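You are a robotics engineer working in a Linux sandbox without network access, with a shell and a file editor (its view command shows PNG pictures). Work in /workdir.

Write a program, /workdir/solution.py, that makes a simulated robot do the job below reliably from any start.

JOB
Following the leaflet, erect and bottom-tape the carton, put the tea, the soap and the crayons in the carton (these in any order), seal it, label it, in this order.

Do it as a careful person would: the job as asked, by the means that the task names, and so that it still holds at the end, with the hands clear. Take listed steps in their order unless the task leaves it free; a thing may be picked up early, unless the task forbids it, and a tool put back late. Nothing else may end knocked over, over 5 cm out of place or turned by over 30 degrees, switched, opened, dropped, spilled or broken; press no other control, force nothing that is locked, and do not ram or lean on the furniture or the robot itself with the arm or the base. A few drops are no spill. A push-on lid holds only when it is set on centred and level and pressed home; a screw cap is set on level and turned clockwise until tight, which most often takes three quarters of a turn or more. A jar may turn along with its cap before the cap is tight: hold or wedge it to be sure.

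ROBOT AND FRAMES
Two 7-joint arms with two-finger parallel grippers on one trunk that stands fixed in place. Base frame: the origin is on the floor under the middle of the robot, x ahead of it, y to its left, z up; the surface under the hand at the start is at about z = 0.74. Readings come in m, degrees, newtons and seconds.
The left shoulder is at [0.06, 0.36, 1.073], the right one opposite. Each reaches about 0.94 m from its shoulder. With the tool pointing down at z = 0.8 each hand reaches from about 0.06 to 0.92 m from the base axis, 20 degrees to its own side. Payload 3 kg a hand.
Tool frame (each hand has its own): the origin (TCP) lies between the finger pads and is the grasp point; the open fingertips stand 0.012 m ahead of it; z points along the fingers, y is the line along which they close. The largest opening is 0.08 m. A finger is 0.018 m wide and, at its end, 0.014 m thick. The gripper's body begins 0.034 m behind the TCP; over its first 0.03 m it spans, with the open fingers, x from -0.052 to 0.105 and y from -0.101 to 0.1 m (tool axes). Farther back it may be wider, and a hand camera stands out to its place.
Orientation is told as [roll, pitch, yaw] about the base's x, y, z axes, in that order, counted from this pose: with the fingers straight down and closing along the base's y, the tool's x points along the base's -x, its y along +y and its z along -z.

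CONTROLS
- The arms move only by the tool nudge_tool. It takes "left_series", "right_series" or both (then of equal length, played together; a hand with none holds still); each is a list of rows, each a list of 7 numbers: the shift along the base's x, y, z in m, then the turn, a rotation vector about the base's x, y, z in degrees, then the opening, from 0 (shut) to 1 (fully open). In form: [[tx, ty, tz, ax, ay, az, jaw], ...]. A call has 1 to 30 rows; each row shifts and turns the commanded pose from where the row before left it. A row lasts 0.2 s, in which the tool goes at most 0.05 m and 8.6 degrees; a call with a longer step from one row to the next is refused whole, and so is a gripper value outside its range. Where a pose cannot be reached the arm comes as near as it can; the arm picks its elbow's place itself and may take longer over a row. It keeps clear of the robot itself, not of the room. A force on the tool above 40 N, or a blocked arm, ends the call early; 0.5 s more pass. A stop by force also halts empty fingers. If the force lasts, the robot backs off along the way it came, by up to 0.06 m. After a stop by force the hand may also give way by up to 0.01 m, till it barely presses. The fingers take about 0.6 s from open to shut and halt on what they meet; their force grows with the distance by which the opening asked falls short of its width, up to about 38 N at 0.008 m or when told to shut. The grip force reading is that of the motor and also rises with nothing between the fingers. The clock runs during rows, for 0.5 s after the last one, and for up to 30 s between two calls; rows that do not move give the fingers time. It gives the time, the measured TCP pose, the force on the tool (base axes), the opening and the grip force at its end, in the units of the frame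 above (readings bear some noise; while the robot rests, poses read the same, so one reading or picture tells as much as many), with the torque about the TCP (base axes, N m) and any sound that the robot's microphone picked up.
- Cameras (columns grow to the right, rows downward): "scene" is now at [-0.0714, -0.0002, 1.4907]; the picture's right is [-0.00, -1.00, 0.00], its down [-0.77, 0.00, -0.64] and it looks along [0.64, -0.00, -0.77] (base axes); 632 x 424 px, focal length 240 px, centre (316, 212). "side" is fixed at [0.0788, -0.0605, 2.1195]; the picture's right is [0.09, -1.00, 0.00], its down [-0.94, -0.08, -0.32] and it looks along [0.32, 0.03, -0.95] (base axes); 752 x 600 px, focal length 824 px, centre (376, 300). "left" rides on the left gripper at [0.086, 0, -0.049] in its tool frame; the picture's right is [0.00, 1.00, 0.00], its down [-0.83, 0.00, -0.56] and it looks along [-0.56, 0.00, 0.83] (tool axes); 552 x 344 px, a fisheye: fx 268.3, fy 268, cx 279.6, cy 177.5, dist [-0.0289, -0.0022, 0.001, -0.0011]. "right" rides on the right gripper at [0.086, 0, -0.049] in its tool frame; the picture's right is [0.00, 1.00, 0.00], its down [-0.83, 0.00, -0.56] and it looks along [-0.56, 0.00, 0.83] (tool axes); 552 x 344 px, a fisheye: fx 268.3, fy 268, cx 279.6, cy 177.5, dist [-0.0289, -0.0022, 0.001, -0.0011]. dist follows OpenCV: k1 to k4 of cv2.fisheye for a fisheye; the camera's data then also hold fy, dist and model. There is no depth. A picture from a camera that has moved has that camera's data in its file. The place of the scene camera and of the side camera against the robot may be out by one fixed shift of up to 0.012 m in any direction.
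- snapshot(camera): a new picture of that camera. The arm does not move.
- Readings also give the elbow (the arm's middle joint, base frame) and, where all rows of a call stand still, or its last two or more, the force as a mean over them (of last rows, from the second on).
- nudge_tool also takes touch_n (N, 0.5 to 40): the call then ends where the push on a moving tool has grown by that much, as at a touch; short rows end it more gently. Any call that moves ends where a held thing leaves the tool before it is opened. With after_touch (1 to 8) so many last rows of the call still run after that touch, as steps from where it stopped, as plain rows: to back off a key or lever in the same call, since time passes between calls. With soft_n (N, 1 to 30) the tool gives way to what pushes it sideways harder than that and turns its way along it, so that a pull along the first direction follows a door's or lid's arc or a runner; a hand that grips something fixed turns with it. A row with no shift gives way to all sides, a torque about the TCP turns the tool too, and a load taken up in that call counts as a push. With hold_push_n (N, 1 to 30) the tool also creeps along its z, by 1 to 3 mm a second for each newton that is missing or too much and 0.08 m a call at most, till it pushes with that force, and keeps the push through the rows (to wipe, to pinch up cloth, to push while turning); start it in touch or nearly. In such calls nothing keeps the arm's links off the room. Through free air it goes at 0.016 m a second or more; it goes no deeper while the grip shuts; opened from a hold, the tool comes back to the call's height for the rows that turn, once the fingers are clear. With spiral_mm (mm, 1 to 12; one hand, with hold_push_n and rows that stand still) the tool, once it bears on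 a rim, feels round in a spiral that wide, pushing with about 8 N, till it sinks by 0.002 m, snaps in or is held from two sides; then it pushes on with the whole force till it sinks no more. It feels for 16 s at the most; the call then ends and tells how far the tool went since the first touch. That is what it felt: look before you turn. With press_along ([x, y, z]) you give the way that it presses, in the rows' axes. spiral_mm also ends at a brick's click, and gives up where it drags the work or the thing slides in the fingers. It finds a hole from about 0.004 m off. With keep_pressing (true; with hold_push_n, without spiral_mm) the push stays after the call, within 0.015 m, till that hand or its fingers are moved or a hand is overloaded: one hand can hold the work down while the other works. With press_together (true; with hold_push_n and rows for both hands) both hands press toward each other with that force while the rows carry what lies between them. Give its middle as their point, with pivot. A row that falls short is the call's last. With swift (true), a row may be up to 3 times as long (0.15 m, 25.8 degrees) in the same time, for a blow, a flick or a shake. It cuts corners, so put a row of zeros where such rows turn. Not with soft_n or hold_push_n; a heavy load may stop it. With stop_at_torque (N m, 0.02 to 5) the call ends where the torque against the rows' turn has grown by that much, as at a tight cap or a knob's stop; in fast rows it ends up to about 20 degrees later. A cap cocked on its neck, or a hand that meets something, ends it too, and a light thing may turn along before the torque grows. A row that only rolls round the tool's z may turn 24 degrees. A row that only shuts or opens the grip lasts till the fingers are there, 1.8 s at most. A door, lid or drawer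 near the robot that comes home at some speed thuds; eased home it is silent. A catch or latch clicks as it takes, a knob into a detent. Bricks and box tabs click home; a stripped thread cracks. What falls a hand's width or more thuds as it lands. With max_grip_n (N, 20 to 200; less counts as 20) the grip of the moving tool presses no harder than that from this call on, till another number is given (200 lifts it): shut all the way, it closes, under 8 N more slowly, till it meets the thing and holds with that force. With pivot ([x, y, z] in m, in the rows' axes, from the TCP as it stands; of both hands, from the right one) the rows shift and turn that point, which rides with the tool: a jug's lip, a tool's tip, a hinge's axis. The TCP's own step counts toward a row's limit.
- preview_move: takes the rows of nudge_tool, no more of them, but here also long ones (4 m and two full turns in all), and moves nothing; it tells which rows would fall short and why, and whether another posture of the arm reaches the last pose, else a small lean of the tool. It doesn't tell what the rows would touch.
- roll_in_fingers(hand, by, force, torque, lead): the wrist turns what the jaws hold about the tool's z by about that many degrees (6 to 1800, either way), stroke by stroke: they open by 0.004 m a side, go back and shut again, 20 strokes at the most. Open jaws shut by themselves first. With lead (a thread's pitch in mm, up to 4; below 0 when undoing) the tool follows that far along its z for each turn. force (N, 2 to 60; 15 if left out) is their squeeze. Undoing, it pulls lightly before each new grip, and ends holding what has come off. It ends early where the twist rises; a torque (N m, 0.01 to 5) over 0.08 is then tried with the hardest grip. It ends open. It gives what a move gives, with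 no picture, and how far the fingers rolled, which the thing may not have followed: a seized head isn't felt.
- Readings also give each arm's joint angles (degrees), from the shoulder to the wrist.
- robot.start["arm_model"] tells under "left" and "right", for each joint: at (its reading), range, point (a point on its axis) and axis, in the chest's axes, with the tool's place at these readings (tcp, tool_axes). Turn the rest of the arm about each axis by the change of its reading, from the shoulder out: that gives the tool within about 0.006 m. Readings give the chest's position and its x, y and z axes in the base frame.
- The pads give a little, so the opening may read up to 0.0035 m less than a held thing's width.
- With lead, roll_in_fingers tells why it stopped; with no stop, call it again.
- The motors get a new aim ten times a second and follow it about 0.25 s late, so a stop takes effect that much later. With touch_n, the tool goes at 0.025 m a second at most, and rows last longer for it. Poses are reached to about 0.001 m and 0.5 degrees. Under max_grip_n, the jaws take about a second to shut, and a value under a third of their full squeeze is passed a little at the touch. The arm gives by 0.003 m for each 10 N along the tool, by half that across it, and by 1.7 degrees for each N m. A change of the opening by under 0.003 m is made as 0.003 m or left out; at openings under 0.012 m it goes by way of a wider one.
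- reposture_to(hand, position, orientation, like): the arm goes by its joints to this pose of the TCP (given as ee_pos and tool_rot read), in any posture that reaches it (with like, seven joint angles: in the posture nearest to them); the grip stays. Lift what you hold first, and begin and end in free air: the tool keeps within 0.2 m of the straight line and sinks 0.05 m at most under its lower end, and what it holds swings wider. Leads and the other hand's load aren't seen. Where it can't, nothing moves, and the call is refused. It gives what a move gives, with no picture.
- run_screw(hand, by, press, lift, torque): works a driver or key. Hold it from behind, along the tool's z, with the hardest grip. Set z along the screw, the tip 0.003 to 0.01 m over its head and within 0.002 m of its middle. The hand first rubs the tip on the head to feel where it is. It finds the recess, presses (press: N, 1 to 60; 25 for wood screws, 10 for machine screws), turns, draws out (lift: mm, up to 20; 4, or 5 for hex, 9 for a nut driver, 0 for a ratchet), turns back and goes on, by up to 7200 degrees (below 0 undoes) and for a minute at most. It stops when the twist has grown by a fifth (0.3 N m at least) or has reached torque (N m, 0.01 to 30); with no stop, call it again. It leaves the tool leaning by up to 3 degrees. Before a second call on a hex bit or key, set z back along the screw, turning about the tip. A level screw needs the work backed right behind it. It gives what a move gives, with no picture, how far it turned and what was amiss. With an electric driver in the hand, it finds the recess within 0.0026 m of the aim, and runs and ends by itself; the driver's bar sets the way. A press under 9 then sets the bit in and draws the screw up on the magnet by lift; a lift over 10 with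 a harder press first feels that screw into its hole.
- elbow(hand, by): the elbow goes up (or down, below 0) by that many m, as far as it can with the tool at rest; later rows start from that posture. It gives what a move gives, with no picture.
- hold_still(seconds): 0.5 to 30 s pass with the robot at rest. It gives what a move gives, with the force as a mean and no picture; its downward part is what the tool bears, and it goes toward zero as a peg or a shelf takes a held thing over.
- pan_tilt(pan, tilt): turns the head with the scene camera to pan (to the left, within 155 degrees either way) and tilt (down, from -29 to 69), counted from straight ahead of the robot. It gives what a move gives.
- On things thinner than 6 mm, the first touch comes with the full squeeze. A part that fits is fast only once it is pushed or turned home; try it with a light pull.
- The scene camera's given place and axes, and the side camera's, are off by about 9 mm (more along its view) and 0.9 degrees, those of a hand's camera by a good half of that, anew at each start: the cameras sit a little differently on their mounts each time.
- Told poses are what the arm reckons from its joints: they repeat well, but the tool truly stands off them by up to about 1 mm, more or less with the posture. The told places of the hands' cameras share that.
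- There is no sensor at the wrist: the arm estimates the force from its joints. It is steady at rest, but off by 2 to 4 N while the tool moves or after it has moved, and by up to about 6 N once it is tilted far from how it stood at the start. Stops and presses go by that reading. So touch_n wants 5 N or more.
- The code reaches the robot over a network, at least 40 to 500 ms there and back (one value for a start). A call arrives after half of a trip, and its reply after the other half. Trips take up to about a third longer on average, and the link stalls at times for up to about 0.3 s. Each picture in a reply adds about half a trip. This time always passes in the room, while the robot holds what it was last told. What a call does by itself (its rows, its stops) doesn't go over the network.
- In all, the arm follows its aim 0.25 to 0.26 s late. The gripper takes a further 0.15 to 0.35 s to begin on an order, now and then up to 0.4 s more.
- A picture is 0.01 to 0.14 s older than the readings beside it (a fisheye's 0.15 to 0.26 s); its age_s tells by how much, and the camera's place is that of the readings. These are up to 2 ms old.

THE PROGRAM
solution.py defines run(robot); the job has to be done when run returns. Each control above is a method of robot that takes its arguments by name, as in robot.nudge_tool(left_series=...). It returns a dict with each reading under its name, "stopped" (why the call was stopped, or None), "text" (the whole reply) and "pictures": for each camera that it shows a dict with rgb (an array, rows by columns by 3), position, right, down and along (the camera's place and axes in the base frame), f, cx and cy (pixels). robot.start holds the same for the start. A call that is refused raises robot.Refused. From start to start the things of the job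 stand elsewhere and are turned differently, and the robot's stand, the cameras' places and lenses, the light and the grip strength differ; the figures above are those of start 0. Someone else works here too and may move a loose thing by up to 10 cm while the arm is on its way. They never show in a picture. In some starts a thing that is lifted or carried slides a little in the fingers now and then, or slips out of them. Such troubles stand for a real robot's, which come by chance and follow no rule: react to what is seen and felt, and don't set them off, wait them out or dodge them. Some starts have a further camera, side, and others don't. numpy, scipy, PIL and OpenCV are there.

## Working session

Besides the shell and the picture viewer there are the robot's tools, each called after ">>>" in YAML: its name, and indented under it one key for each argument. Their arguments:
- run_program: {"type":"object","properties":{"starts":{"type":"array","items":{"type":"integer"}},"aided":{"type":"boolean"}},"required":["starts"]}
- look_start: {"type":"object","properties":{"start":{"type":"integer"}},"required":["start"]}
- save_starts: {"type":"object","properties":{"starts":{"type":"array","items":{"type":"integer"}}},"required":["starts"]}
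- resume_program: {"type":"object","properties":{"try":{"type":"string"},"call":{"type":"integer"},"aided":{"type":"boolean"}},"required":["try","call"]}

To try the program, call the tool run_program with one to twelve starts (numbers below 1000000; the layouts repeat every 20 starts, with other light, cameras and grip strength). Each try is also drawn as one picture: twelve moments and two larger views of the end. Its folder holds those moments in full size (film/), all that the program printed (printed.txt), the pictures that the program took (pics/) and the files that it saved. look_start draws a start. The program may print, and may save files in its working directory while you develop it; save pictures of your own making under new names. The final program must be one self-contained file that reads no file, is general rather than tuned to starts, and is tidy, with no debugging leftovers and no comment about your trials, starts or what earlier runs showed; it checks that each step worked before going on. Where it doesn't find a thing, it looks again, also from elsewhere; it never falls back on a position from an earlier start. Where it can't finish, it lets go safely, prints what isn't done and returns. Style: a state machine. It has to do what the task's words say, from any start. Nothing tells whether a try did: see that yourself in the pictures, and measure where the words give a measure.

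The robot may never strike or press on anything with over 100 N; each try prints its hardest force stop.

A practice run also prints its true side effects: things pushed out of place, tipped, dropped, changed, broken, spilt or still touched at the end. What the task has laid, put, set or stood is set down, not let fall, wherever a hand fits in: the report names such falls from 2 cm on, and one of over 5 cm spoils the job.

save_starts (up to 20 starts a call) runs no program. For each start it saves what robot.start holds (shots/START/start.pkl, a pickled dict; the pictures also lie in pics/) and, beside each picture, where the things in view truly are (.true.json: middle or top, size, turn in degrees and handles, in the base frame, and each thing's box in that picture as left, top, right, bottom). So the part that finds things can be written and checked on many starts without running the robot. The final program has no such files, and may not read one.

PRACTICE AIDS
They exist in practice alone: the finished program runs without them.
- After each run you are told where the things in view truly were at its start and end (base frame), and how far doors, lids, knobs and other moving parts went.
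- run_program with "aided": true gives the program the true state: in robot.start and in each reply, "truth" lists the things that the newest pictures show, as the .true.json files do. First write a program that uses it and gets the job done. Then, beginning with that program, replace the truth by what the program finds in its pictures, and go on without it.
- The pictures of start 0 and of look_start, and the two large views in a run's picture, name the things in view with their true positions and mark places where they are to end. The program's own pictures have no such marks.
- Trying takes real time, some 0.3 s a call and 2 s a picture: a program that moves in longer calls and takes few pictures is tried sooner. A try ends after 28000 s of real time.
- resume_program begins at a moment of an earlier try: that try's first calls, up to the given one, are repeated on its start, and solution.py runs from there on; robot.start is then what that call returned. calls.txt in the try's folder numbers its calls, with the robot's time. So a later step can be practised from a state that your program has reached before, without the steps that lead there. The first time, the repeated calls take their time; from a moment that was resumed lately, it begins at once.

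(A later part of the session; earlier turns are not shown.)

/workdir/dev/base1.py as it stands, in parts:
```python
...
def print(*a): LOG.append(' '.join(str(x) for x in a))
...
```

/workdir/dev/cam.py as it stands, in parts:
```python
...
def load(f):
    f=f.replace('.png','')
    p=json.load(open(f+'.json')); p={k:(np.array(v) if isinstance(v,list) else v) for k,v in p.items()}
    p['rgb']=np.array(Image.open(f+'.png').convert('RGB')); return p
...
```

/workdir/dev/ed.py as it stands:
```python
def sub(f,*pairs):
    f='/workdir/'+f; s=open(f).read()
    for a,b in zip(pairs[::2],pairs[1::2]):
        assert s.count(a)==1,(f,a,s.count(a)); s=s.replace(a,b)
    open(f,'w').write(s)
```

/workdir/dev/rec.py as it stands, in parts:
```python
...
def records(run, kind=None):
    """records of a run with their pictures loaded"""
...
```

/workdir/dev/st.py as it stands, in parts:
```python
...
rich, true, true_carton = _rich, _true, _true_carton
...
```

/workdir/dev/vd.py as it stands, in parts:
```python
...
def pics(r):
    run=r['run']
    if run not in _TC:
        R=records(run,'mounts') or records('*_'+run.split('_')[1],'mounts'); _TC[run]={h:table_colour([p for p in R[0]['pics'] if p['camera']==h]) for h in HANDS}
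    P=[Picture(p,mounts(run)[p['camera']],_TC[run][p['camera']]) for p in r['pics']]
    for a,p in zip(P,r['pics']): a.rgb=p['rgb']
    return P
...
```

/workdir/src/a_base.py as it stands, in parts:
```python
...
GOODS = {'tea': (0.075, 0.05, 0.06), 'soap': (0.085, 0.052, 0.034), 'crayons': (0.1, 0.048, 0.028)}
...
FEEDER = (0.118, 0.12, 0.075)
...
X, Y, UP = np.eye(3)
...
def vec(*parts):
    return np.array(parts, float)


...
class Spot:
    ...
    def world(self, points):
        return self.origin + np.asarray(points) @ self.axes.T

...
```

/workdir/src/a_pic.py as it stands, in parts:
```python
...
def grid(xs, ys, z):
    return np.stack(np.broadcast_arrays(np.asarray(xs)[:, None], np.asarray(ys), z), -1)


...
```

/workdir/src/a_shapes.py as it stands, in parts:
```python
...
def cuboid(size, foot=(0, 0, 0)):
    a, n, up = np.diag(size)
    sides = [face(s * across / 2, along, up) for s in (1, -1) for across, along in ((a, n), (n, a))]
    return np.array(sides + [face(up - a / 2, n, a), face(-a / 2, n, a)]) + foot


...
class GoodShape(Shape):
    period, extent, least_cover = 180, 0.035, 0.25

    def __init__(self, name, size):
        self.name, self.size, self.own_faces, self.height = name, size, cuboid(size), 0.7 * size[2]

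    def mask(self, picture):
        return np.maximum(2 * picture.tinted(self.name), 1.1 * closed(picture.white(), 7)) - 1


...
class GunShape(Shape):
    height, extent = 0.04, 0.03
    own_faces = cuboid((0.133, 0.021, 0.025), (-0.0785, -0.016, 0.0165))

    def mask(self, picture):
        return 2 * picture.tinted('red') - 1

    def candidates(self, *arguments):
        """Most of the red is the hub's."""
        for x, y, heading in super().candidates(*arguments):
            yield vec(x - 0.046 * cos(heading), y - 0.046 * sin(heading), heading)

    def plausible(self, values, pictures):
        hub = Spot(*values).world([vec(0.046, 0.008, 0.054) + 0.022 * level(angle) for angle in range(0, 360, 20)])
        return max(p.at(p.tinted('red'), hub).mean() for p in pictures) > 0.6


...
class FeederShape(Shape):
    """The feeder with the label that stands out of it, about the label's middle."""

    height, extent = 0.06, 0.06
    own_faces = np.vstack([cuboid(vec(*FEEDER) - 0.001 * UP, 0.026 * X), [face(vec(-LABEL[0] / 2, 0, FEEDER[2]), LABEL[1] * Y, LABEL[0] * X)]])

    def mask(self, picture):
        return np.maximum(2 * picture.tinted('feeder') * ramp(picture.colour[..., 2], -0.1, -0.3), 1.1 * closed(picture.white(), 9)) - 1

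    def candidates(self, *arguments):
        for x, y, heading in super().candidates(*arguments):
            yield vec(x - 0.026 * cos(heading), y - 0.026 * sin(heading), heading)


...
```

```bash
cd /workdir && cat dev/h_log.py dev/h_truth.py dev/vd.py dev/v6.py dev/v7.py dev/rec.py dev/ed.py L T
```

```text
# ==== dev harness: log + record
import sys as _sys, pickle as _pickle, traceback as _tb, time as _time
_LOG = open('log.txt', 'w'); _T = {}; _N = [0]; _REC = []
def log(*a): print(*a, file=_LOG, flush=True)
def _where():
    f = _sys._getframe(2)
    while f and not f.f_code.co_qualname.startswith(('Job', 'Eyes')): f = f.f_back
    return f'{f.f_code.co_name}+{f.f_lineno - f.f_code.co_firstlineno}' if f else ''
_call = Arms.call
def _logged(self, control, **k):
    _N[0] += 1
    err = None
    try: _call(self, control, **k)
    except Trouble as e: err = e
    except Exception as e: log(_N[0], _where(), control, 'REFUSED', e); raise
    r = self.reading; f = lambda h: ','.join(str(int(round(v))) for v in r[h + '_wrist_force'])
    hs = [h for h in HANDS if h + '_series' in k] or HANDS
    log(_N[0], _where(), control[:5], f"t{r['time_s']:.0f}", *[f"{h[0].upper()} F{f(h)} w{r[h + '_width'] * 1000:.1f} q" + ','.join(str(int(v)) for v in r[h + '_joint angles']) for h in hs],
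        *[l[:150] for l in r['text'].splitlines() if l.startswith('heard') or 'out of reach' in l], r['stopped'] or '')
    if err: raise err
Arms.call = _logged
_picture = Eyes.picture
class _Spy:
    def __init__(s, robot): s.r = robot
    def __getattr__(s, n): return getattr(s.r, n)
    def snapshot(s, camera):
        _N[0] += 1; r = s.r.snapshot(camera=camera); r['pictures'][camera].update(call=_N[0], camera=camera)
        for t in _things(r): _T[t['name']] = dict(t, call=_N[0])
        return r
def _things(r):
    t = r.get('truth') or []
    return t['things'] if isinstance(t, dict) else t
def _plain(v):
    if isinstance(v, Spot): return ('Spot', v.x, v.y, v.heading)
    if isinstance(v, Carton): return ('Carton', *map(_plain, v))
    if isinstance(v, Layout): return ('Layout', {k: _plain(x) for k, x in vars(v).items()})
    if isinstance(v, Block): return ('Block', _plain(v.spot), v.size, v.slope)
    if isinstance(v, Pose): return ('Pose', *v)
    if type(v) is dict: return {k: _plain(x) for k, x in v.items()}
    if type(v) in (list, tuple): return type(v)(map(_plain, v))
    return v
def _rich(v):
    if type(v) is tuple and v and isinstance(v[0], str) and v[0] in ('Spot', 'Carton', 'Block', 'Pose'): return globals()[v[0]](*map(_rich, v[1:]))
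    if type(v) is tuple and v and isinstance(v[0], str) and v[0] == 'Layout':
        L = Layout.__new__(Layout); vars(L).update(_rich(v[1])); return L
    if type(v) is dict: return {k: _rich(x) for k, x in v.items()}
    if type(v) in (list, tuple): return type(v)(map(_rich, v))
    return v
_STATES = {}
def _enter(job, name):
    log(f'== {name} @{_N[0]}')
    _STATES[_N[0]] = ({k: _plain(v) for k, v in vars(job).items() if k not in ('arms', 'eyes')} | {'state': name}, _plain(job.arms.aim),
                      {k: _plain(v) for k, v in vars(job.eyes).items() if k not in ('arms', 'robot')})
    _STATES[_N[0]] = _pickle.loads(_pickle.dumps(_STATES[_N[0]]))
    _pickle.dump(_STATES, open('states.pkl', 'wb'))
def _wrap_state(name):
    inner = getattr(Job, name)
    def outer(self, *a, **k):
        if self.state == name and not a: 
            _enter(self, name)
            if name in STOP and _N[0] > _N0[0] or sum(s[0]['state'] == name for s in _STATES.values()) > 9: raise SystemExit
        return inner(self, *a, **k)
    setattr(Job, name, outer)
_N0 = [0]
def run(robot):
    for n, v in list(vars(Job).items()):
        if callable(v) and not n.startswith('_') and n != 'run': _wrap_state(n)
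    for t in _things(robot.start): _T[t['name']] = dict(t, call=0)
    job = Job(_Spy(robot)); t0 = _time.time()
    if RESUME:
        _N[0] = _N0[0] = RESUME[0]; j, aim, e = _rich(_pickle.loads(RESUME[1])); vars(job).update(j); vars(job.eyes).update(e); job.arms.aim = aim
    try: job.run()
    except SystemExit: print('stopped at', job.state)
    except Exception: log(_tb.format_exc()); print(_N[0], job.state, _tb.format_exc().splitlines()[-1][:200])
    log('real', round(_time.time() - t0), 'cpu', round(_time.process_time()))


# ==== dev harness: truth instead of vision
def _true_carton(T, end):
    w = {k: np.array(T[f'carton {k} wall']['centre']) for k in ('left', 'right', 'back') if f'carton {k} wall' in T}
    k = next(iter(w)); t = T[f'carton {k} wall']; th = t['now'] if k != 'back' else 180 - t['now']; yc = -unit(np.array(t['axis']))
    if 'left' in w and 'right' in w: xc = unit(w['right'] - w['left'])
    else:
        n = [n for n in T if n.startswith(('carton front', 'carton back')) and 'flap' in n][0]
        xc = unit(np.array(T[n]['axis'])) * (1 if ('back' in n) == ('bottom' in n) else -1)
    zc = np.cross(xc, yc); s = cos(th) * xc + sin(th) * zc
    m = np.mean([w[k] + {'left': 0.1 * xc, 'right': -0.1 * xc, 'back': -0.07 * s}[k] for k in w], 0)
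    names = ('right', 'left', 'front', 'back') if end == 'bottom' else ('left', 'right', 'front', 'back')
    return Carton(Spot(m[0], m[1], heading_of(-xc if end == 'bottom' else xc)), th if end == 'bottom' else 180 - th,
                  tuple(T.get(f'carton {n} {end} flap', {}).get('now') for n in names), end)
def _true(kind, T, *a):
    S = lambda n, d=0: Spot(*T[n]['centre'][:2], T[n]['yaw'] + d)
    if kind == 'carton': return _true_carton(T, a[-1].end)
    if kind == 'good': return S(a[0], 90)
    if kind == 'gun': return S('red tape gun')
    if kind == 'slip':
        g = T['red tape gun']; c, h = ((np.array(v) - a[0].p) @ a[0].R for v in (g['centre'], g['handles'][0]))
        p = np.degrees(np.arctan2(c[2] - h[2], c[0] - h[0])); return tuple(round(float(v), 4) for v in (c[0] + GUN_GRIP[0] * cos(p), c[2] + GUN_GRIP[0] * sin(p), p))
    if kind == 'label': return S('return waybill', 90)
    if kind == 'flat':
        if 'carton left wall' in T and 'carton back wall' in T:
            l, b = (np.array(T[f'carton {k} wall']['centre']) for k in ('left', 'back')); return Spot(*b[:2], heading_of(b - l)).moved(-0.069)
        return Spot(*T['carton inside']['top'][:2], T['carton inside']['yaw']).moved(0.071, 0.044)
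def _table_from_scene(p):
    xs = np.arange(0.15, 1.25, 0.005); ys = np.arange(-0.8, 0.9, 0.005)
    P = np.stack(list(np.meshgrid(xs, ys, indexing='ij')) + [np.full((len(xs), len(ys)), 0.74)], -1); d = P - p['position']
    uv = (np.stack([d @ p['right'], d @ p['down']], -1) / (d @ p['along'])[..., None] * p['f'] + (p['cx'], p['cy'])).astype(np.float32)
    im = cv2.remap(cv2.GaussianBlur(p['rgb'], (0, 0), 0.7), uv[..., 0], uv[..., 1], 1).astype(float) + 1
    L = np.log(im); c = np.stack([L[..., 0] - L[..., 1], L[..., 2] - L[..., 1], L[..., 1] * 0.12], -1)
    s = c[60:130, 100:290].reshape(-1, 3)[::7]; s = s[s[:, 1] < -0.04]
    ref = s[np.argmax((np.linalg.norm(s[:, None] - s[None], axis=2) < 0.02).sum(1))]
    m = cv2.morphologyEx((np.linalg.norm(c - ref, axis=2) < 0.05).astype(np.uint8), cv2.MORPH_OPEN, np.ones((4, 4)))
    n, lab, st, _ = cv2.connectedComponentsWithStats(m); keep = [k for k in range(1, n) if st[k, 4] > 300 and (lab[60:130, 100:290] == k).any()]
    h = cv2.boxPoints(cv2.minAreaRect(P[np.isin(lab, keep)][:, :2].astype(np.float32))).astype(float)
    return h if cv2.contourArea(h.astype(np.float32), True) > 0 else h[::-1]
def _record(kind, pics, args, T, result=None):
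    _REC.append(dict(kind=kind, pics=[{k: v for k, v in p.items() if k != 'rgb'} for p in pics], args=_plain(args), T=dict(T), result=_plain(result)))
    _pickle.dump(_REC, open('rec.pkl', 'wb'))
def _stub(kind):
    def fit(self, pics, *a):
        fresh = lambda: {n: t for n, t in _T.items() if t['call'] >= pics[0]['call']}
        for cam in (None, 'scene', 'side'):
            if cam and (cam == 'scene' or 'side' in self.robot.start.get('pictures', {})): self.robot.snapshot(cam)
            try: r = _true(kind, fresh(), *a)
            except (KeyError, StopIteration, IndexError): continue
            if kind != 'carton' or None not in r.flaps: break
        if kind == 'carton': r = r._replace(flaps=tuple(g if f is None else f for f, g in zip(r.flaps, a[-1].flaps)))
        _record(kind, pics, a, fresh()); log('   see', kind, *a[:-1], tuple(r) if kind == 'carton' else r); return r
    return fit
_LEAF = {(0.69, -0.245): (0.865, 0.2, 0), (0.541, -0.24): (0.765, 0.065, 2.0), (0.513, -0.205): (0.79, 0.12, -12), (0.565, -0.19): (0.88, 0.16, 2), (0.602, -0.144): (0.89, 0.19, 1), (0.615, -0.24): (0.91, 0.16, 2), (0.505, -0.139): (0.81, 0.11, -2), (0.566, -0.345): (0.82, 0.0, 0), (0.538, -0.064): (0.83, 0.19, -16), (0.655, -0.103): (0.84, 0.09, 0), (0.665, -0.24): (0.95, 0.05, 3), (0.586, -0.089): (0.829, 0.289, -18.0), (0.664, -0.109): (0.92, 0.25, -11), (0.59, -0.257): (0.84, 0.02, 0), (0.583, -0.201): (0.808, 0.236, 7.0), (0.504, -0.304): (0.907, 0.011, 8.0), (0.507, -0.213): (0.722, 0.163, -6.0), (0.632, -0.262): (0.806, 0.083, -7.0), (0.496, -0.146): (0.8, 0.15, 9)}
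def _find_all(self, pics):
    _record('all', pics, (), _T); S = lambda n, d=0: Spot(*_T[n]['centre'][:2], _T[n]['yaw'] + d)
    return Layout(_table_from_scene(self.robot.start['pictures']['scene']), S('leaflet', 90) if 'leaflet' in _T else Spot(*_LEAF[min(_LEAF, key=lambda k: np.hypot(*(np.array(k) - _T['return waybill']['centre'][:2])))]), S('return waybill', 90), S('red tape gun'), {n: S(n, 90) for n in GOODS}), _true('flat', _T)
if TRUTH:
    for _k in 'flat carton good gun label slip'.split(): setattr(Eyes, 'fit_' + _k, _stub(_k))
    Eyes.find_all = _find_all
    Eyes.fit_mounts = lambda self, views: _record('mounts', sum(views, []), (), _T)
from st import *; import st, time, cam; from rec import records
np.set_printoptions(linewidth=200,suppress=True,precision=2)
M=pickle.load(open('/workdir/dev/mounts.pkl','rb'))
def mounts(run):
    if run not in M:
        R=records(run,'mounts')
        if not R: return M[[k for k in M if k.split('_')[1]==run.split('_')[1]][0]]
        M[run]=fit_mounts([(p['camera'],p) for p in R[0]['pics']]); pickle.dump(M,open('/workdir/dev/mounts.pkl','wb'))
    return M[run]
_TC={}
def pics(r):
    run=r['run']
    if run not in _TC:
        R=records(run,'mounts') or records('*_'+run.split('_')[1],'mounts'); _TC[run]={h:table_colour([p for p in R[0]['pics'] if p['camera']==h]) for h in HANDS}
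    P=[Picture(p,mounts(run)[p['camera']],_TC[run][p['camera']]) for p in r['pics']]
    for a,p in zip(P,r['pics']): a.rgb=p['rgb']
    return P
def outlines(faces, count):
    shares = np.arange(count)[:, None] / count
    return (faces[:, :, None] * (1 - shares) + np.roll(faces, -1, 1)[:, :, None] * shares).reshape(len(faces), -1, 3)
def draw(p,F,im=None,s=2,size=280,col=(0,255,255)):
    im=(255*(p.rgb/255.)**0.7).astype(np.uint8) if im is None else np.dstack([np.uint8(np.clip(im,0,1)*255)]*3)
    im=cv2.resize(im,None,fx=s,fy=s,interpolation=cv2.INTER_CUBIC); O=outlines(F,14).reshape(-1,3); uv=(p.project(O[p.sees(O,F)])+0.5)*s-0.5
    if col:
        for u in uv: cv2.circle(im,tuple(np.round(u).astype(int)),1,col,-1)
    c=(uv.min(0)+uv.max(0))/2; return cv2.getRectSubPix(im,(int(size*s),int(size*s)),tuple(map(float,np.round(c)+0.5)))
from vd import *
cv2.setNumThreads(1)
for kind in sys.argv[2:]:
  E=[]; N=[]; t=time.time()
  for run in sorted(glob.glob('/workdir/runs/'+sys.argv[1])):
   for i,r in enumerate(records(run.split('/')[-1],kind)):
    a=rich(r['args'])
    try: T=np.array(list(true(kind,r['T'],*a)))
    except Exception as e: continue
    P=pics(r); S={'flat':FlatShape,'gun':GunShape,'label':FeederShape,'good':lambda:GoodShape(a[0],GOODS[a[0]]),'slip':lambda:HeldGunShape(a[0])}[kind]()
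    v=S.fit(P,np.zeros(3)) if kind=='slip' else S.fit(P,None,lambda q:np.linalg.norm(q[...,:2]-T[:2],axis=-1)<0.3)
    if v is None: N.append((r['run'][-2:],i,S.dbg)); continue
    e=np.r_[1000*((v-T)[:2] if kind=='slip' else Spot(*T).local(Spot(*v)())[:2]),wrap(v[2]-T[2],S.period)]; E.append(([*e,*S.dbg],r['run'],i,a[0] if kind=='good' else ''))
  print('None',len(N),N[:8]); A=np.array([e[0] for e in E]); m=np.median(A,0); print(kind,len(E),round((time.time()-t)/len(E),1),'median',m,'sd',A.std(0),'min',A.min(0)[-2:])
  for e in [e for e in E if (abs(e[0]-m)[:3]>(2,2,2)).any()][:12]: print('  ',np.array(e[0]),*e[1:])
from vd import *
ims=[]
for x in sys.argv[1:]:
    kind,run,i=x.split(':'); r=records(run if '_' in run else '064_start'+run,kind)[int(i)]; a=rich(r['args']); T=np.array(list(true(kind,r['T'],*a))); p=pics(r)[-1]
    S={'flat':FlatShape,'gun':GunShape,'label':FeederShape,'good':lambda:GoodShape(a[0],GOODS[a[0]]),'slip':lambda:HeldGunShape(a[0])}[kind](); F=S.faces(T)
    size=min(np.ptp(p.project(F).reshape(-1,2),axis=0).max()*1.35,450); s=260/size
    ims+=[draw(p,F,s=s,size=size),draw(p,F,(S.mask(p)*p.clear+1)/2,s=s,size=size,col=None)]
cam.show(ims,6)
import pickle, glob, json, numpy as np, cv2
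from PIL import Image
def records(run, kind=None):
    """records of a run with their pictures loaded"""
    out = []
    for d in sorted(glob.glob(f'/workdir/runs/{run}')):
        try: R = pickle.load(open(d + '/rec.pkl', 'rb'))
        except FileNotFoundError: continue
        files = {c: [(f, np.array(json.load(open(f))['position'])) for f in sorted(glob.glob(d + f'/pics/*_{c}.json'), key=lambda f: int(f.split('/')[-1].split('_')[0])) if "/000_" not in f] for c in ('left', 'right', 'scene')}
        at = {c: 0 for c in files}; seen = {}
        for r in R:
            for p in r['pics']:
                c = p['camera']
                if p['call'] not in seen:
                    while np.abs(files[c][at[c]][1] - p.get('told', p)['position']).max() > 1e-3: at[c] += 1
                    seen[p['call']] = files[c][at[c]][0][:-4] + 'png'; at[c] += 1
                p['file'] = seen[p['call']]
            r['run'] = d.split('/')[-1]
            if kind in (None, r['kind']):
                for p in r['pics']:
                    p['rgb'] = np.array(Image.open(p['file']).convert('RGB'))
                    for k in ('position', 'right', 'down', 'along', 'dist'): p[k] = np.array(p.get(k, 0))
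                out.append(r)
    return out
def sub(f,*pairs):
    f='/workdir/'+f; s=open(f).read()
    for a,b in zip(pairs[::2],pairs[1::2]):
        assert s.count(a)==1,(f,a,s.count(a)); s=s.replace(a,b)
    open(f,'w').write(s)
#!/bin/bash
# L [run-glob] [from-call] : log without joint angles (Q=1 keeps them)
d=$(ls -d /workdir/runs/${1:-*}* | sort -V | tail -1); echo $d
awk -v f=${2:-0} -v t=${3:-9999} '/^[0-9]+ /{n=$1} n>=f && n<=t' $d/log.txt | grep -v '^  File\|^    \|^Trace' | sed -E "s/ nudge//; $( [ -z "$Q" ] && echo 's/ q[-0-9,]+//g')" | cut -c1-190
#!/bin/bash
# T run : tape logs, one line per taping
for d in /workdir/runs/$1*; do awk -v d=$(basename $d) '/^== /{if(on)print s; on=($2=="tape"); s=d" "$3} on&&/see slip/{sub(/.*slip/,"");s=s $0} on&&/ L F/&&!/ R F/{match($0,/F[-0-9,]+ w[0-9.]+/); f=substr($0,RSTART+1,RLENGTH-1); if($2!~/roll/){sub(/ w.*/,"",f); f="p" f} h=""; if(match($0,/heard: [a-z, ]+/)){h=substr($0,RSTART+7,RLENGTH-7); gsub(/rip,? ?/,"r",h); gsub(/snap,? ?/,"S",h)}; s=s " | " f " " h; if($0~/stopped/)s=s" STOP"} END{if(on)print s}' $d/log.txt; done
```

```bash
cd /workdir/dev && export OMP_NUM_THREADS=1 && cat st.py cam.py | head -60; ls ../runs | grep -E '^06[24]' | tr '\n' ' '; python3 v7.py good:20:0 good:21:1 good:22:2 good:23:3 good:24:4 good:25:5 good:26:2 good:27:3 good:28:1
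```

```text
"""load src + saved job states"""
import glob, pickle, os, sys
sys.path.insert(0,'/workdir/dev')
exec(''.join(open(f).read() for f in sorted(glob.glob('/workdir/src/*.py'))))
_h=open('/workdir/dev/h_log.py').read(); exec(_h[_h.index('def _plain'):_h.index('_STATES = {}')])
_h=open('/workdir/dev/h_truth.py').read(); exec(_h[:_h.index('def _record')])
rich, true, true_carton = _rich, _true, _true_carton
def states(run): return {k:_rich(v) for k,v in pickle.load(open(glob.glob(f'/workdir/runs/{run}')[0]+'/states.pkl','rb')).items()}
import numpy as np, cv2, json
from PIL import Image
def load(f):
    f=f.replace('.png','')
    p=json.load(open(f+'.json')); p={k:(np.array(v) if isinstance(v,list) else v) for k,v in p.items()}
    p['rgb']=np.array(Image.open(f+'.png').convert('RGB')); return p
def project(p,X):
    d=np.asarray(X,float)-p['position']; x,y,z=d@p['right'],d@p['down'],d@p['along']
    if p.get('model')=='fisheye':
        r=np.hypot(x,y)+1e-12; t=np.arctan2(r,z); k=p['dist']; td=t*(1+k[0]*t**2+k[1]*t**4+k[2]*t**6+k[3]*t**8)
        return np.stack([p['cx']+p['f']*td*x/r,p['cy']+p['fy']*td*y/r],-1)
    return np.stack([p['cx']+p['f']*x/z,p['cy']+p.get('fy',p['f'])*y/z],-1)
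def ray(p,uv):
    uv=np.asarray(uv,float); x=(uv[...,0]-p['cx'])/p['f']; y=(uv[...,1]-p['cy'])/p.get('fy',p['f'])
    if p.get('model')=='fisheye':
        td=np.hypot(x,y)+1e-12; t=td.copy(); k=p['dist']
        for _ in range(10): t=td/(1+k[0]*t**2+k[1]*t**4+k[2]*t**6+k[3]*t**8)
        v=np.stack([np.sin(t)*x/td,np.sin(t)*y/td,np.cos(t)],-1)
    else: v=np.stack([x,y,np.ones_like(x)],-1); v/=np.linalg.norm(v,axis=-1,keepdims=True)
    return v@np.stack([p['right'],p['down'],p['along']])
def ortho(p,o,ex,ey,xr,yr,res,grid=0.01):
    xs=np.arange(*xr,res); ys=np.arange(yr[1],yr[0],-res)
    X=np.array(o)+xs[None,:,None]*np.array(ex)+ys[:,None,None]*np.array(ey)
    uv=project(p,X).astype(np.float32); im=cv2.remap(p['rgb'],uv[...,0],uv[...,1],cv2.INTER_CUBIC)
    im=(255*(im/255.)**0.6).astype(np.uint8)
    if grid:
        for gx in np.arange(np.ceil(xr[0]/grid),xr[1]/grid):
            cv2.putText(im,str(int(round(gx*grid*100))),(int((gx*grid-xr[0])/res)-5,10),0,0.35,(255,255,0))
            for gy in np.arange(np.ceil(yr[0]/grid),yr[1]/grid):
                cv2.circle(im,(int((gx*grid-xr[0])/res),int((yr[1]-gy*grid)/res)),1,(0,255,255),-1)
        for gy in np.arange(np.ceil(yr[0]/grid),yr[1]/grid): cv2.putText(im,str(int(round(gy*grid*100))),(0,int((yr[1]-gy*grid)/res)+4),0,0.35,(255,255,0))
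    return im
def tri(obs):
    A=np.zeros((3,3)); b=np.zeros(3)
    for p,uv in obs:
        d=ray(p,uv); M=np.eye(3)-np.outer(d,d); A+=M; b+=M@p['position']
    return np.linalg.solve(A,b)
def show(ims,cols=1):
    w=max(i.shape[1] for i in ims); h=max(i.shape[0] for i in ims)
    W=np.zeros((h*((len(ims)+cols-1)//cols),w*cols,3),np.uint8)
    for k,i in enumerate(ims): W[(k//cols)*h:(k//cols)*h+i.shape[0],(k%cols)*w:(k%cols)*w+i.shape[1]]=i if i.ndim==3 else i[...,None]
    Image.fromarray(W).save('/tmp/a.png')
def crop(p,u,v,r,s):
    im=p['rgb'][max(0,v-r):v+r,max(0,u-r):u+r]; im=(255*(im/255.)**0.5).astype(np.uint8)
    return cv2.resize(im,None,fx=s,fy=s,interpolation=cv2.INTER_CUBIC)
062_start0 062_start13 062_start17 062_start6 064_start20 064_start21 064_start22 064_start24 064_start26 064_start28 064_start29 064_start31 064_start33 064_start35 064_start37 064_start39 Traceback (most recent call last):
  File "/workdir/dev/v7.py", line 4, in <module>
    kind,run,i=x.split(':'); r=records(run if '_' in run else '064_start'+run,kind)[int(i)]; a=rich(r['args']); T=np.array(list(true(kind,r['T'],*a))); p=pics(r)[-1]
                               ~~~~~~~~~~~~~~~~~~~~~~~~~~~~~~~~~~~~~~~~~~~~~~~~~~~~^^^^^^^^
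IndexError: list index out of range
```

```bash
cd /workdir/dev && export OMP_NUM_THREADS=1 && python3 - <<'E'
from vd import *
for run in sorted(glob.glob('/workdir/runs/06[24]*')):
    R=pickle.load(open(run+'/rec.pkl','rb')); print(run[-11:],dict(Counter(r['kind'] for r in R)))
E
python3 v7.py good:20:0 good:21:1 good:22:2 good:24:3 good:24:4 good:26:0 good:28:2 good:29:3 good:31:1
```

```text
/062_start0 {'mounts': 1, 'all': 1, 'good': 8, 'flat': 2, 'carton': 18, 'gun': 4, 'slip': 2}
062_start13 {'mounts': 1, 'all': 1, 'good': 4}
062_start17 {'mounts': 1, 'all': 1, 'good': 8, 'flat': 2, 'carton': 9, 'gun': 2, 'slip': 1}
/062_start6 {'mounts': 1, 'all': 1, 'flat': 3, 'carton': 12}
064_start20 {'mounts': 1, 'all': 1, 'good': 8, 'flat': 2, 'carton': 18, 'gun': 4, 'slip': 2}
064_start21 {'mounts': 1, 'all': 1, 'good': 10, 'flat': 2, 'carton': 19, 'gun': 4, 'slip': 2, 'label': 1}
064_start22 {'mounts': 1, 'all': 1, 'good': 4, 'flat': 2, 'carton': 8, 'gun': 2, 'slip': 1}
064_start24 {'mounts': 1, 'all': 1, 'good': 10, 'flat': 2, 'carton': 20, 'gun': 4, 'slip': 2, 'label': 1}
064_start26 {'mounts': 1, 'all': 1, 'flat': 2, 'carton': 6}
064_start28 {'mounts': 1, 'all': 1, 'good': 12, 'flat': 2, 'carton': 18, 'gun': 4, 'slip': 2}
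064_start29 {'mounts': 1, 'all': 1, 'good': 6, 'flat': 2}
064_start31 {'mounts': 1, 'all': 1, 'good': 11, 'flat': 2, 'carton': 14, 'gun': 2, 'slip': 1}
064_start33 {'mounts': 1, 'all': 1, 'good': 12, 'flat': 3, 'carton': 19, 'gun': 4, 'slip': 2, 'label': 1}
064_start35 {'mounts': 1, 'all': 1, 'good': 6, 'flat': 4, 'carton': 9, 'gun': 2, 'slip': 1}
064_start37 {'mounts': 1, 'all': 1, 'good': 6, 'flat': 1}
064_start39 {'mounts': 1, 'all': 1, 'good': 11}Traceback (most recent call last):
  File "/workdir/dev/v7.py", line 4, in <module>
    kind,run,i=x.split(':'); r=records(run if '_' in run else '064_start'+run,kind)[int(i)]; a=rich(r['args']); T=np.array(list(true(kind,r['T'],*a))); p=pics(r)[-1]
                               ~~~~~~~~~~~~~~~~~~~~~~~~~~~~~~~~~~~~~~~~~~~~~~~~~~~~^^^^^^^^
IndexError: list index out of range
```

View /tmp/a.png

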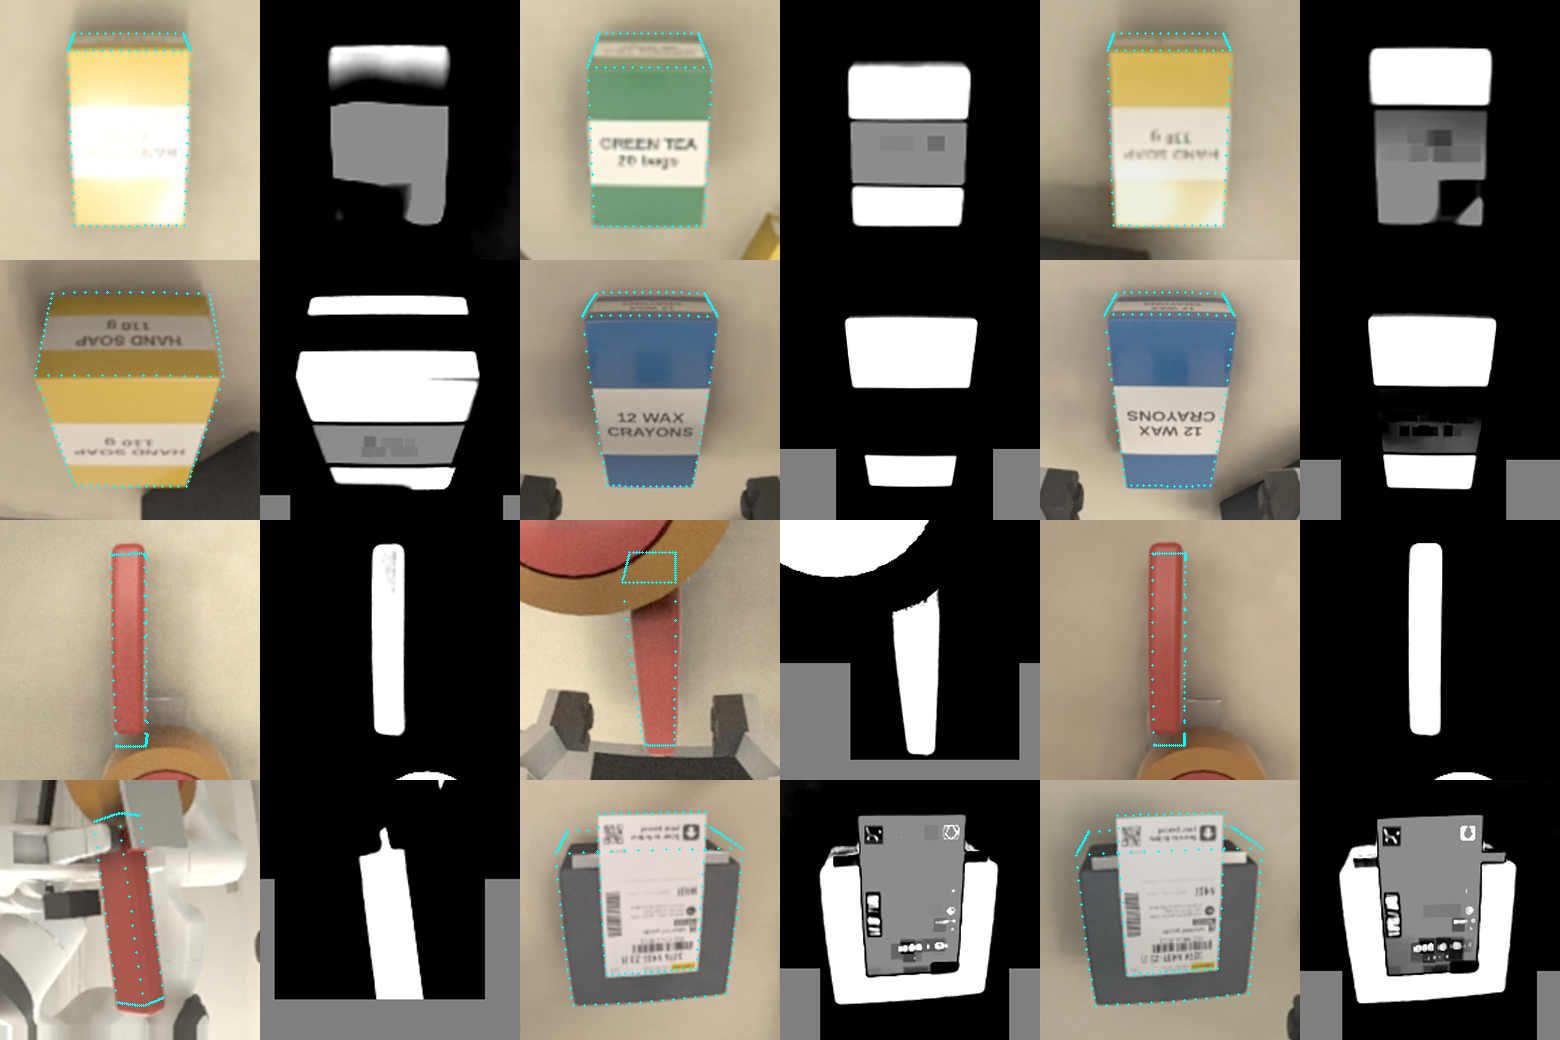

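```bash
cd /workdir/dev && export OMP_NUM_THREADS=1 && python3 - <<'E'
from ed import sub
sub('src/a_shapes.py',
"period, extent, least_cover = 180, 0.035, 0.25","period, extent, least_cover = 180, 0.035, -0.4",
"cuboid((0.133, 0.021, 0.025), (-0.0785, -0.016, 0.0165))","cuboid((0.133, 0.021, 0.023), (-0.086, -0.0155, 0.0175))",
"cuboid(vec(*FEEDER) - 0.001 * UP, 0.026 * X)","cuboid(FEEDER - vec(0.011, 0, 0.001), 0.0315 * X)",
"    height, extent = 0.06, 0.06\n","    height, extent, least_cover = 0.06, 0.06, 0.1\n")
E
(python3 v6.py '06[24]*' good > /tmp/g.txt &  python3 v6.py '06[24]*' gun label slip > /tmp/h.txt; wait); cat /tmp/g.txt /tmp/h.txt
```

```text
None 6 [('13', 1, (-0.1, 0.09)), ('17', 3, (0.02, 0.24)), ('21', 2, (0.02, 0.25)), ('28', 2, (0.07, 0.05)), ('31', 10, (0.0, 0.0)), ('33', 2, (0.02, 0.29))]
good 110 0.4 median [ 0.17  0.17 -0.06  0.24  0.56] sd [16.37 23.55 11.83  0.13  0.13] min [-0.14  0.3 ]
   [ -93.67 -177.68  -88.44    0.04    0.32] 062_start0 0 soap
   [26.    2.5   0.75  0.21  0.37] 062_start0 5 soap
   [-2.87 -2.19  0.12  0.07  0.57] 062_start0 7 crayons
   [12.    0.77 -0.06  0.07  0.37] 062_start13 0 tea
   [25.7  -8.02  4.62  0.08  0.46] 062_start17 1 tea
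   [-13.51  -0.77   0.75   0.28   0.38] 062_start17 2 tea
   [-7.43  0.09 -0.25  0.37  0.49] 062_start17 4 soap
   [-9.56  0.37 -0.25  0.24  0.4 ] 062_start17 5 soap
   [20.87 -1.05  0.44  0.45  0.37] 062_start17 7 crayons
   [ -92.45 -173.6   -88.25    0.01    0.37] 064_start20 0 soap
   [-13.82   0.63   0.31   0.31   0.38] 064_start20 2 tea
   [ 1.11 -2.08 -3.75  0.27  0.52] 064_start20 5 soap
None 7 [('21', 0, (0.28, 0.1)), ('22', 0, (0.3, 0.06)), ('28', 3, (0.0, 0.0)), ('33', 0, (0.25, 0.06)), ('33', 2, (0.26, 0.06)), ('33', 3, (0.0, 0.0)), ('35', 1, (0.0, 0.0))]
gun 25 0.5 median [-8.72 -1.75  0.    0.8   0.7 ] sd [8.97 1.19 0.38 0.08 0.09] min [0.56 0.57]
   [-0.06 -1.75 -0.31  0.72  0.8 ] 062_start0 0 
   [-18.28  -2.52  -0.12   0.78   0.6 ] 062_start0 1 
   [-0.03 -1.75  0.5   0.75  0.82] 062_start0 2 
   [-18.82  -3.67   0.31   0.8    0.63] 062_start0 3 
   [-26.15  -2.13   0.     0.66   0.74] 062_start17 0 
   [-11.77  -1.29  -0.38   0.8    0.65] 062_start17 1 
   [-0.06 -1.75 -0.31  0.76  0.78] 064_start20 0 
   [-12.85  -2.55  -0.31   0.7    0.65] 064_start20 1 
   [ 0.28 -1.1  -0.31  0.8   0.78] 064_start20 2 
   [-20.52  -2.19  -0.31   0.83   0.61] 064_start20 3 
   [-11.77  -0.84  -0.25   0.82   0.64] 064_start21 1 
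   [ 0.1  -4.26 -0.5   0.9   0.84] 064_start21 2 
None 0 []
label 3 0.4 median [ 0.15 -0.23  0.12  0.31  0.57] sd [0.15 0.41 0.09 0.02 0.02] min [0.28 0.54]
None 0 []
slip 16 0.1 median [-17.6    0.2    0.48   0.95   0.54] sd [1.71 0.76 0.62 0.06 0.06] min [0.71 0.38]
   [-16.85   2.3    0.81   0.97   0.51] 062_start0 0 
   [-21.9   -0.7    1.35   0.71   0.38] 062_start17 0 
   [-14.25  -0.2    1.08   0.92   0.54] 064_start20 1 
   [-15.     0.05   0.8    0.9    0.57] 064_start33 1 
```

```bash
cd /workdir/dev && export OMP_NUM_THREADS=1 && python3 - <<'E'
from vd import *
rows={}
for run in sorted(glob.glob('/workdir/runs/064*')):
  for i,r in enumerate(records(run.split('/')[-1],'good')):
    a=rich(r['args']); 
    try: T=true('good',r['T'],*a)
    except: continue
    p=pics(r)[0]; L,W,H=GOODS[a[0]]
    def at(P): 
        P=T.world(P.reshape(-1,3)); ok=p.at(p.clear,P)>.9
        return np.median(p.at(p.colour,P)[ok],0) if ok.any() else np.full(3,np.nan)
    rows.setdefault('band',[]).append(at(grid(np.linspace(-.1,.1,5)*L,np.linspace(-.4,.4,9)*W,H)))
    for s in(1,-1):
        rows.setdefault(a[0],[]).append(at(grid(s*np.linspace(.3,.45,5)*L,np.linspace(-.4,.4,9)*W,H)))
        rows.setdefault('table',[]).append(at(grid(np.linspace(-.4,.4,5)*L,s*np.linspace(.6,.7,3)*W,H)))
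for k,v in rows.items():
    v=np.array(v); v=np.c_[v,v[:,0]+v[:,1]]; print(k,*np.nanpercentile(v,[2,10,50,90,98],axis=0).T)
E
python3 v7.py good:062_start0:0 good:062_start0:5 good:062_start13:0 good:062_start17:1 good:21:2 good:33:2 gun:21:0 gun:22:0 gun:33:2 gun:062_start17:0 gun:21:2 gun:28:3
```

```text
band [-0.09 -0.06 -0.05 -0.04 -0.03] [-0.18 -0.11 -0.1  -0.09 -0.08] [-0.1   0.04  0.21  0.37  0.51] [-0.3  -0.18 -0.15 -0.13 -0.11]
soap [-0.07  0.11  0.13  0.14  0.15] [0.03 0.53 0.77 0.87 0.91] [-0.22 -0.17  0.03  0.17  0.36] [-0.03  0.64  0.89  1.    1.06]
table [-0.03 -0.01  0.    0.01  0.03] [-0.03 -0.02  0.    0.02  0.03] [-1.07 -0.45 -0.2  -0.04  0.03] [-0.05 -0.03  0.    0.03  0.06]
tea [-0.61 -0.59 -0.52 -0.44 -0.15] [0.03 0.12 0.17 0.2  0.21] [-0.72 -0.65 -0.41 -0.26 -0.16] [-0.41 -0.4  -0.36 -0.29 -0.16]
crayons [-0.63 -0.6  -0.44 -0.14 -0.07] [-0.59 -0.58 -0.53 -0.31 -0.24] [-0.96 -0.86 -0.6  -0.04  0.27] [-1.21 -1.16 -0.97 -0.45 -0.34]
```

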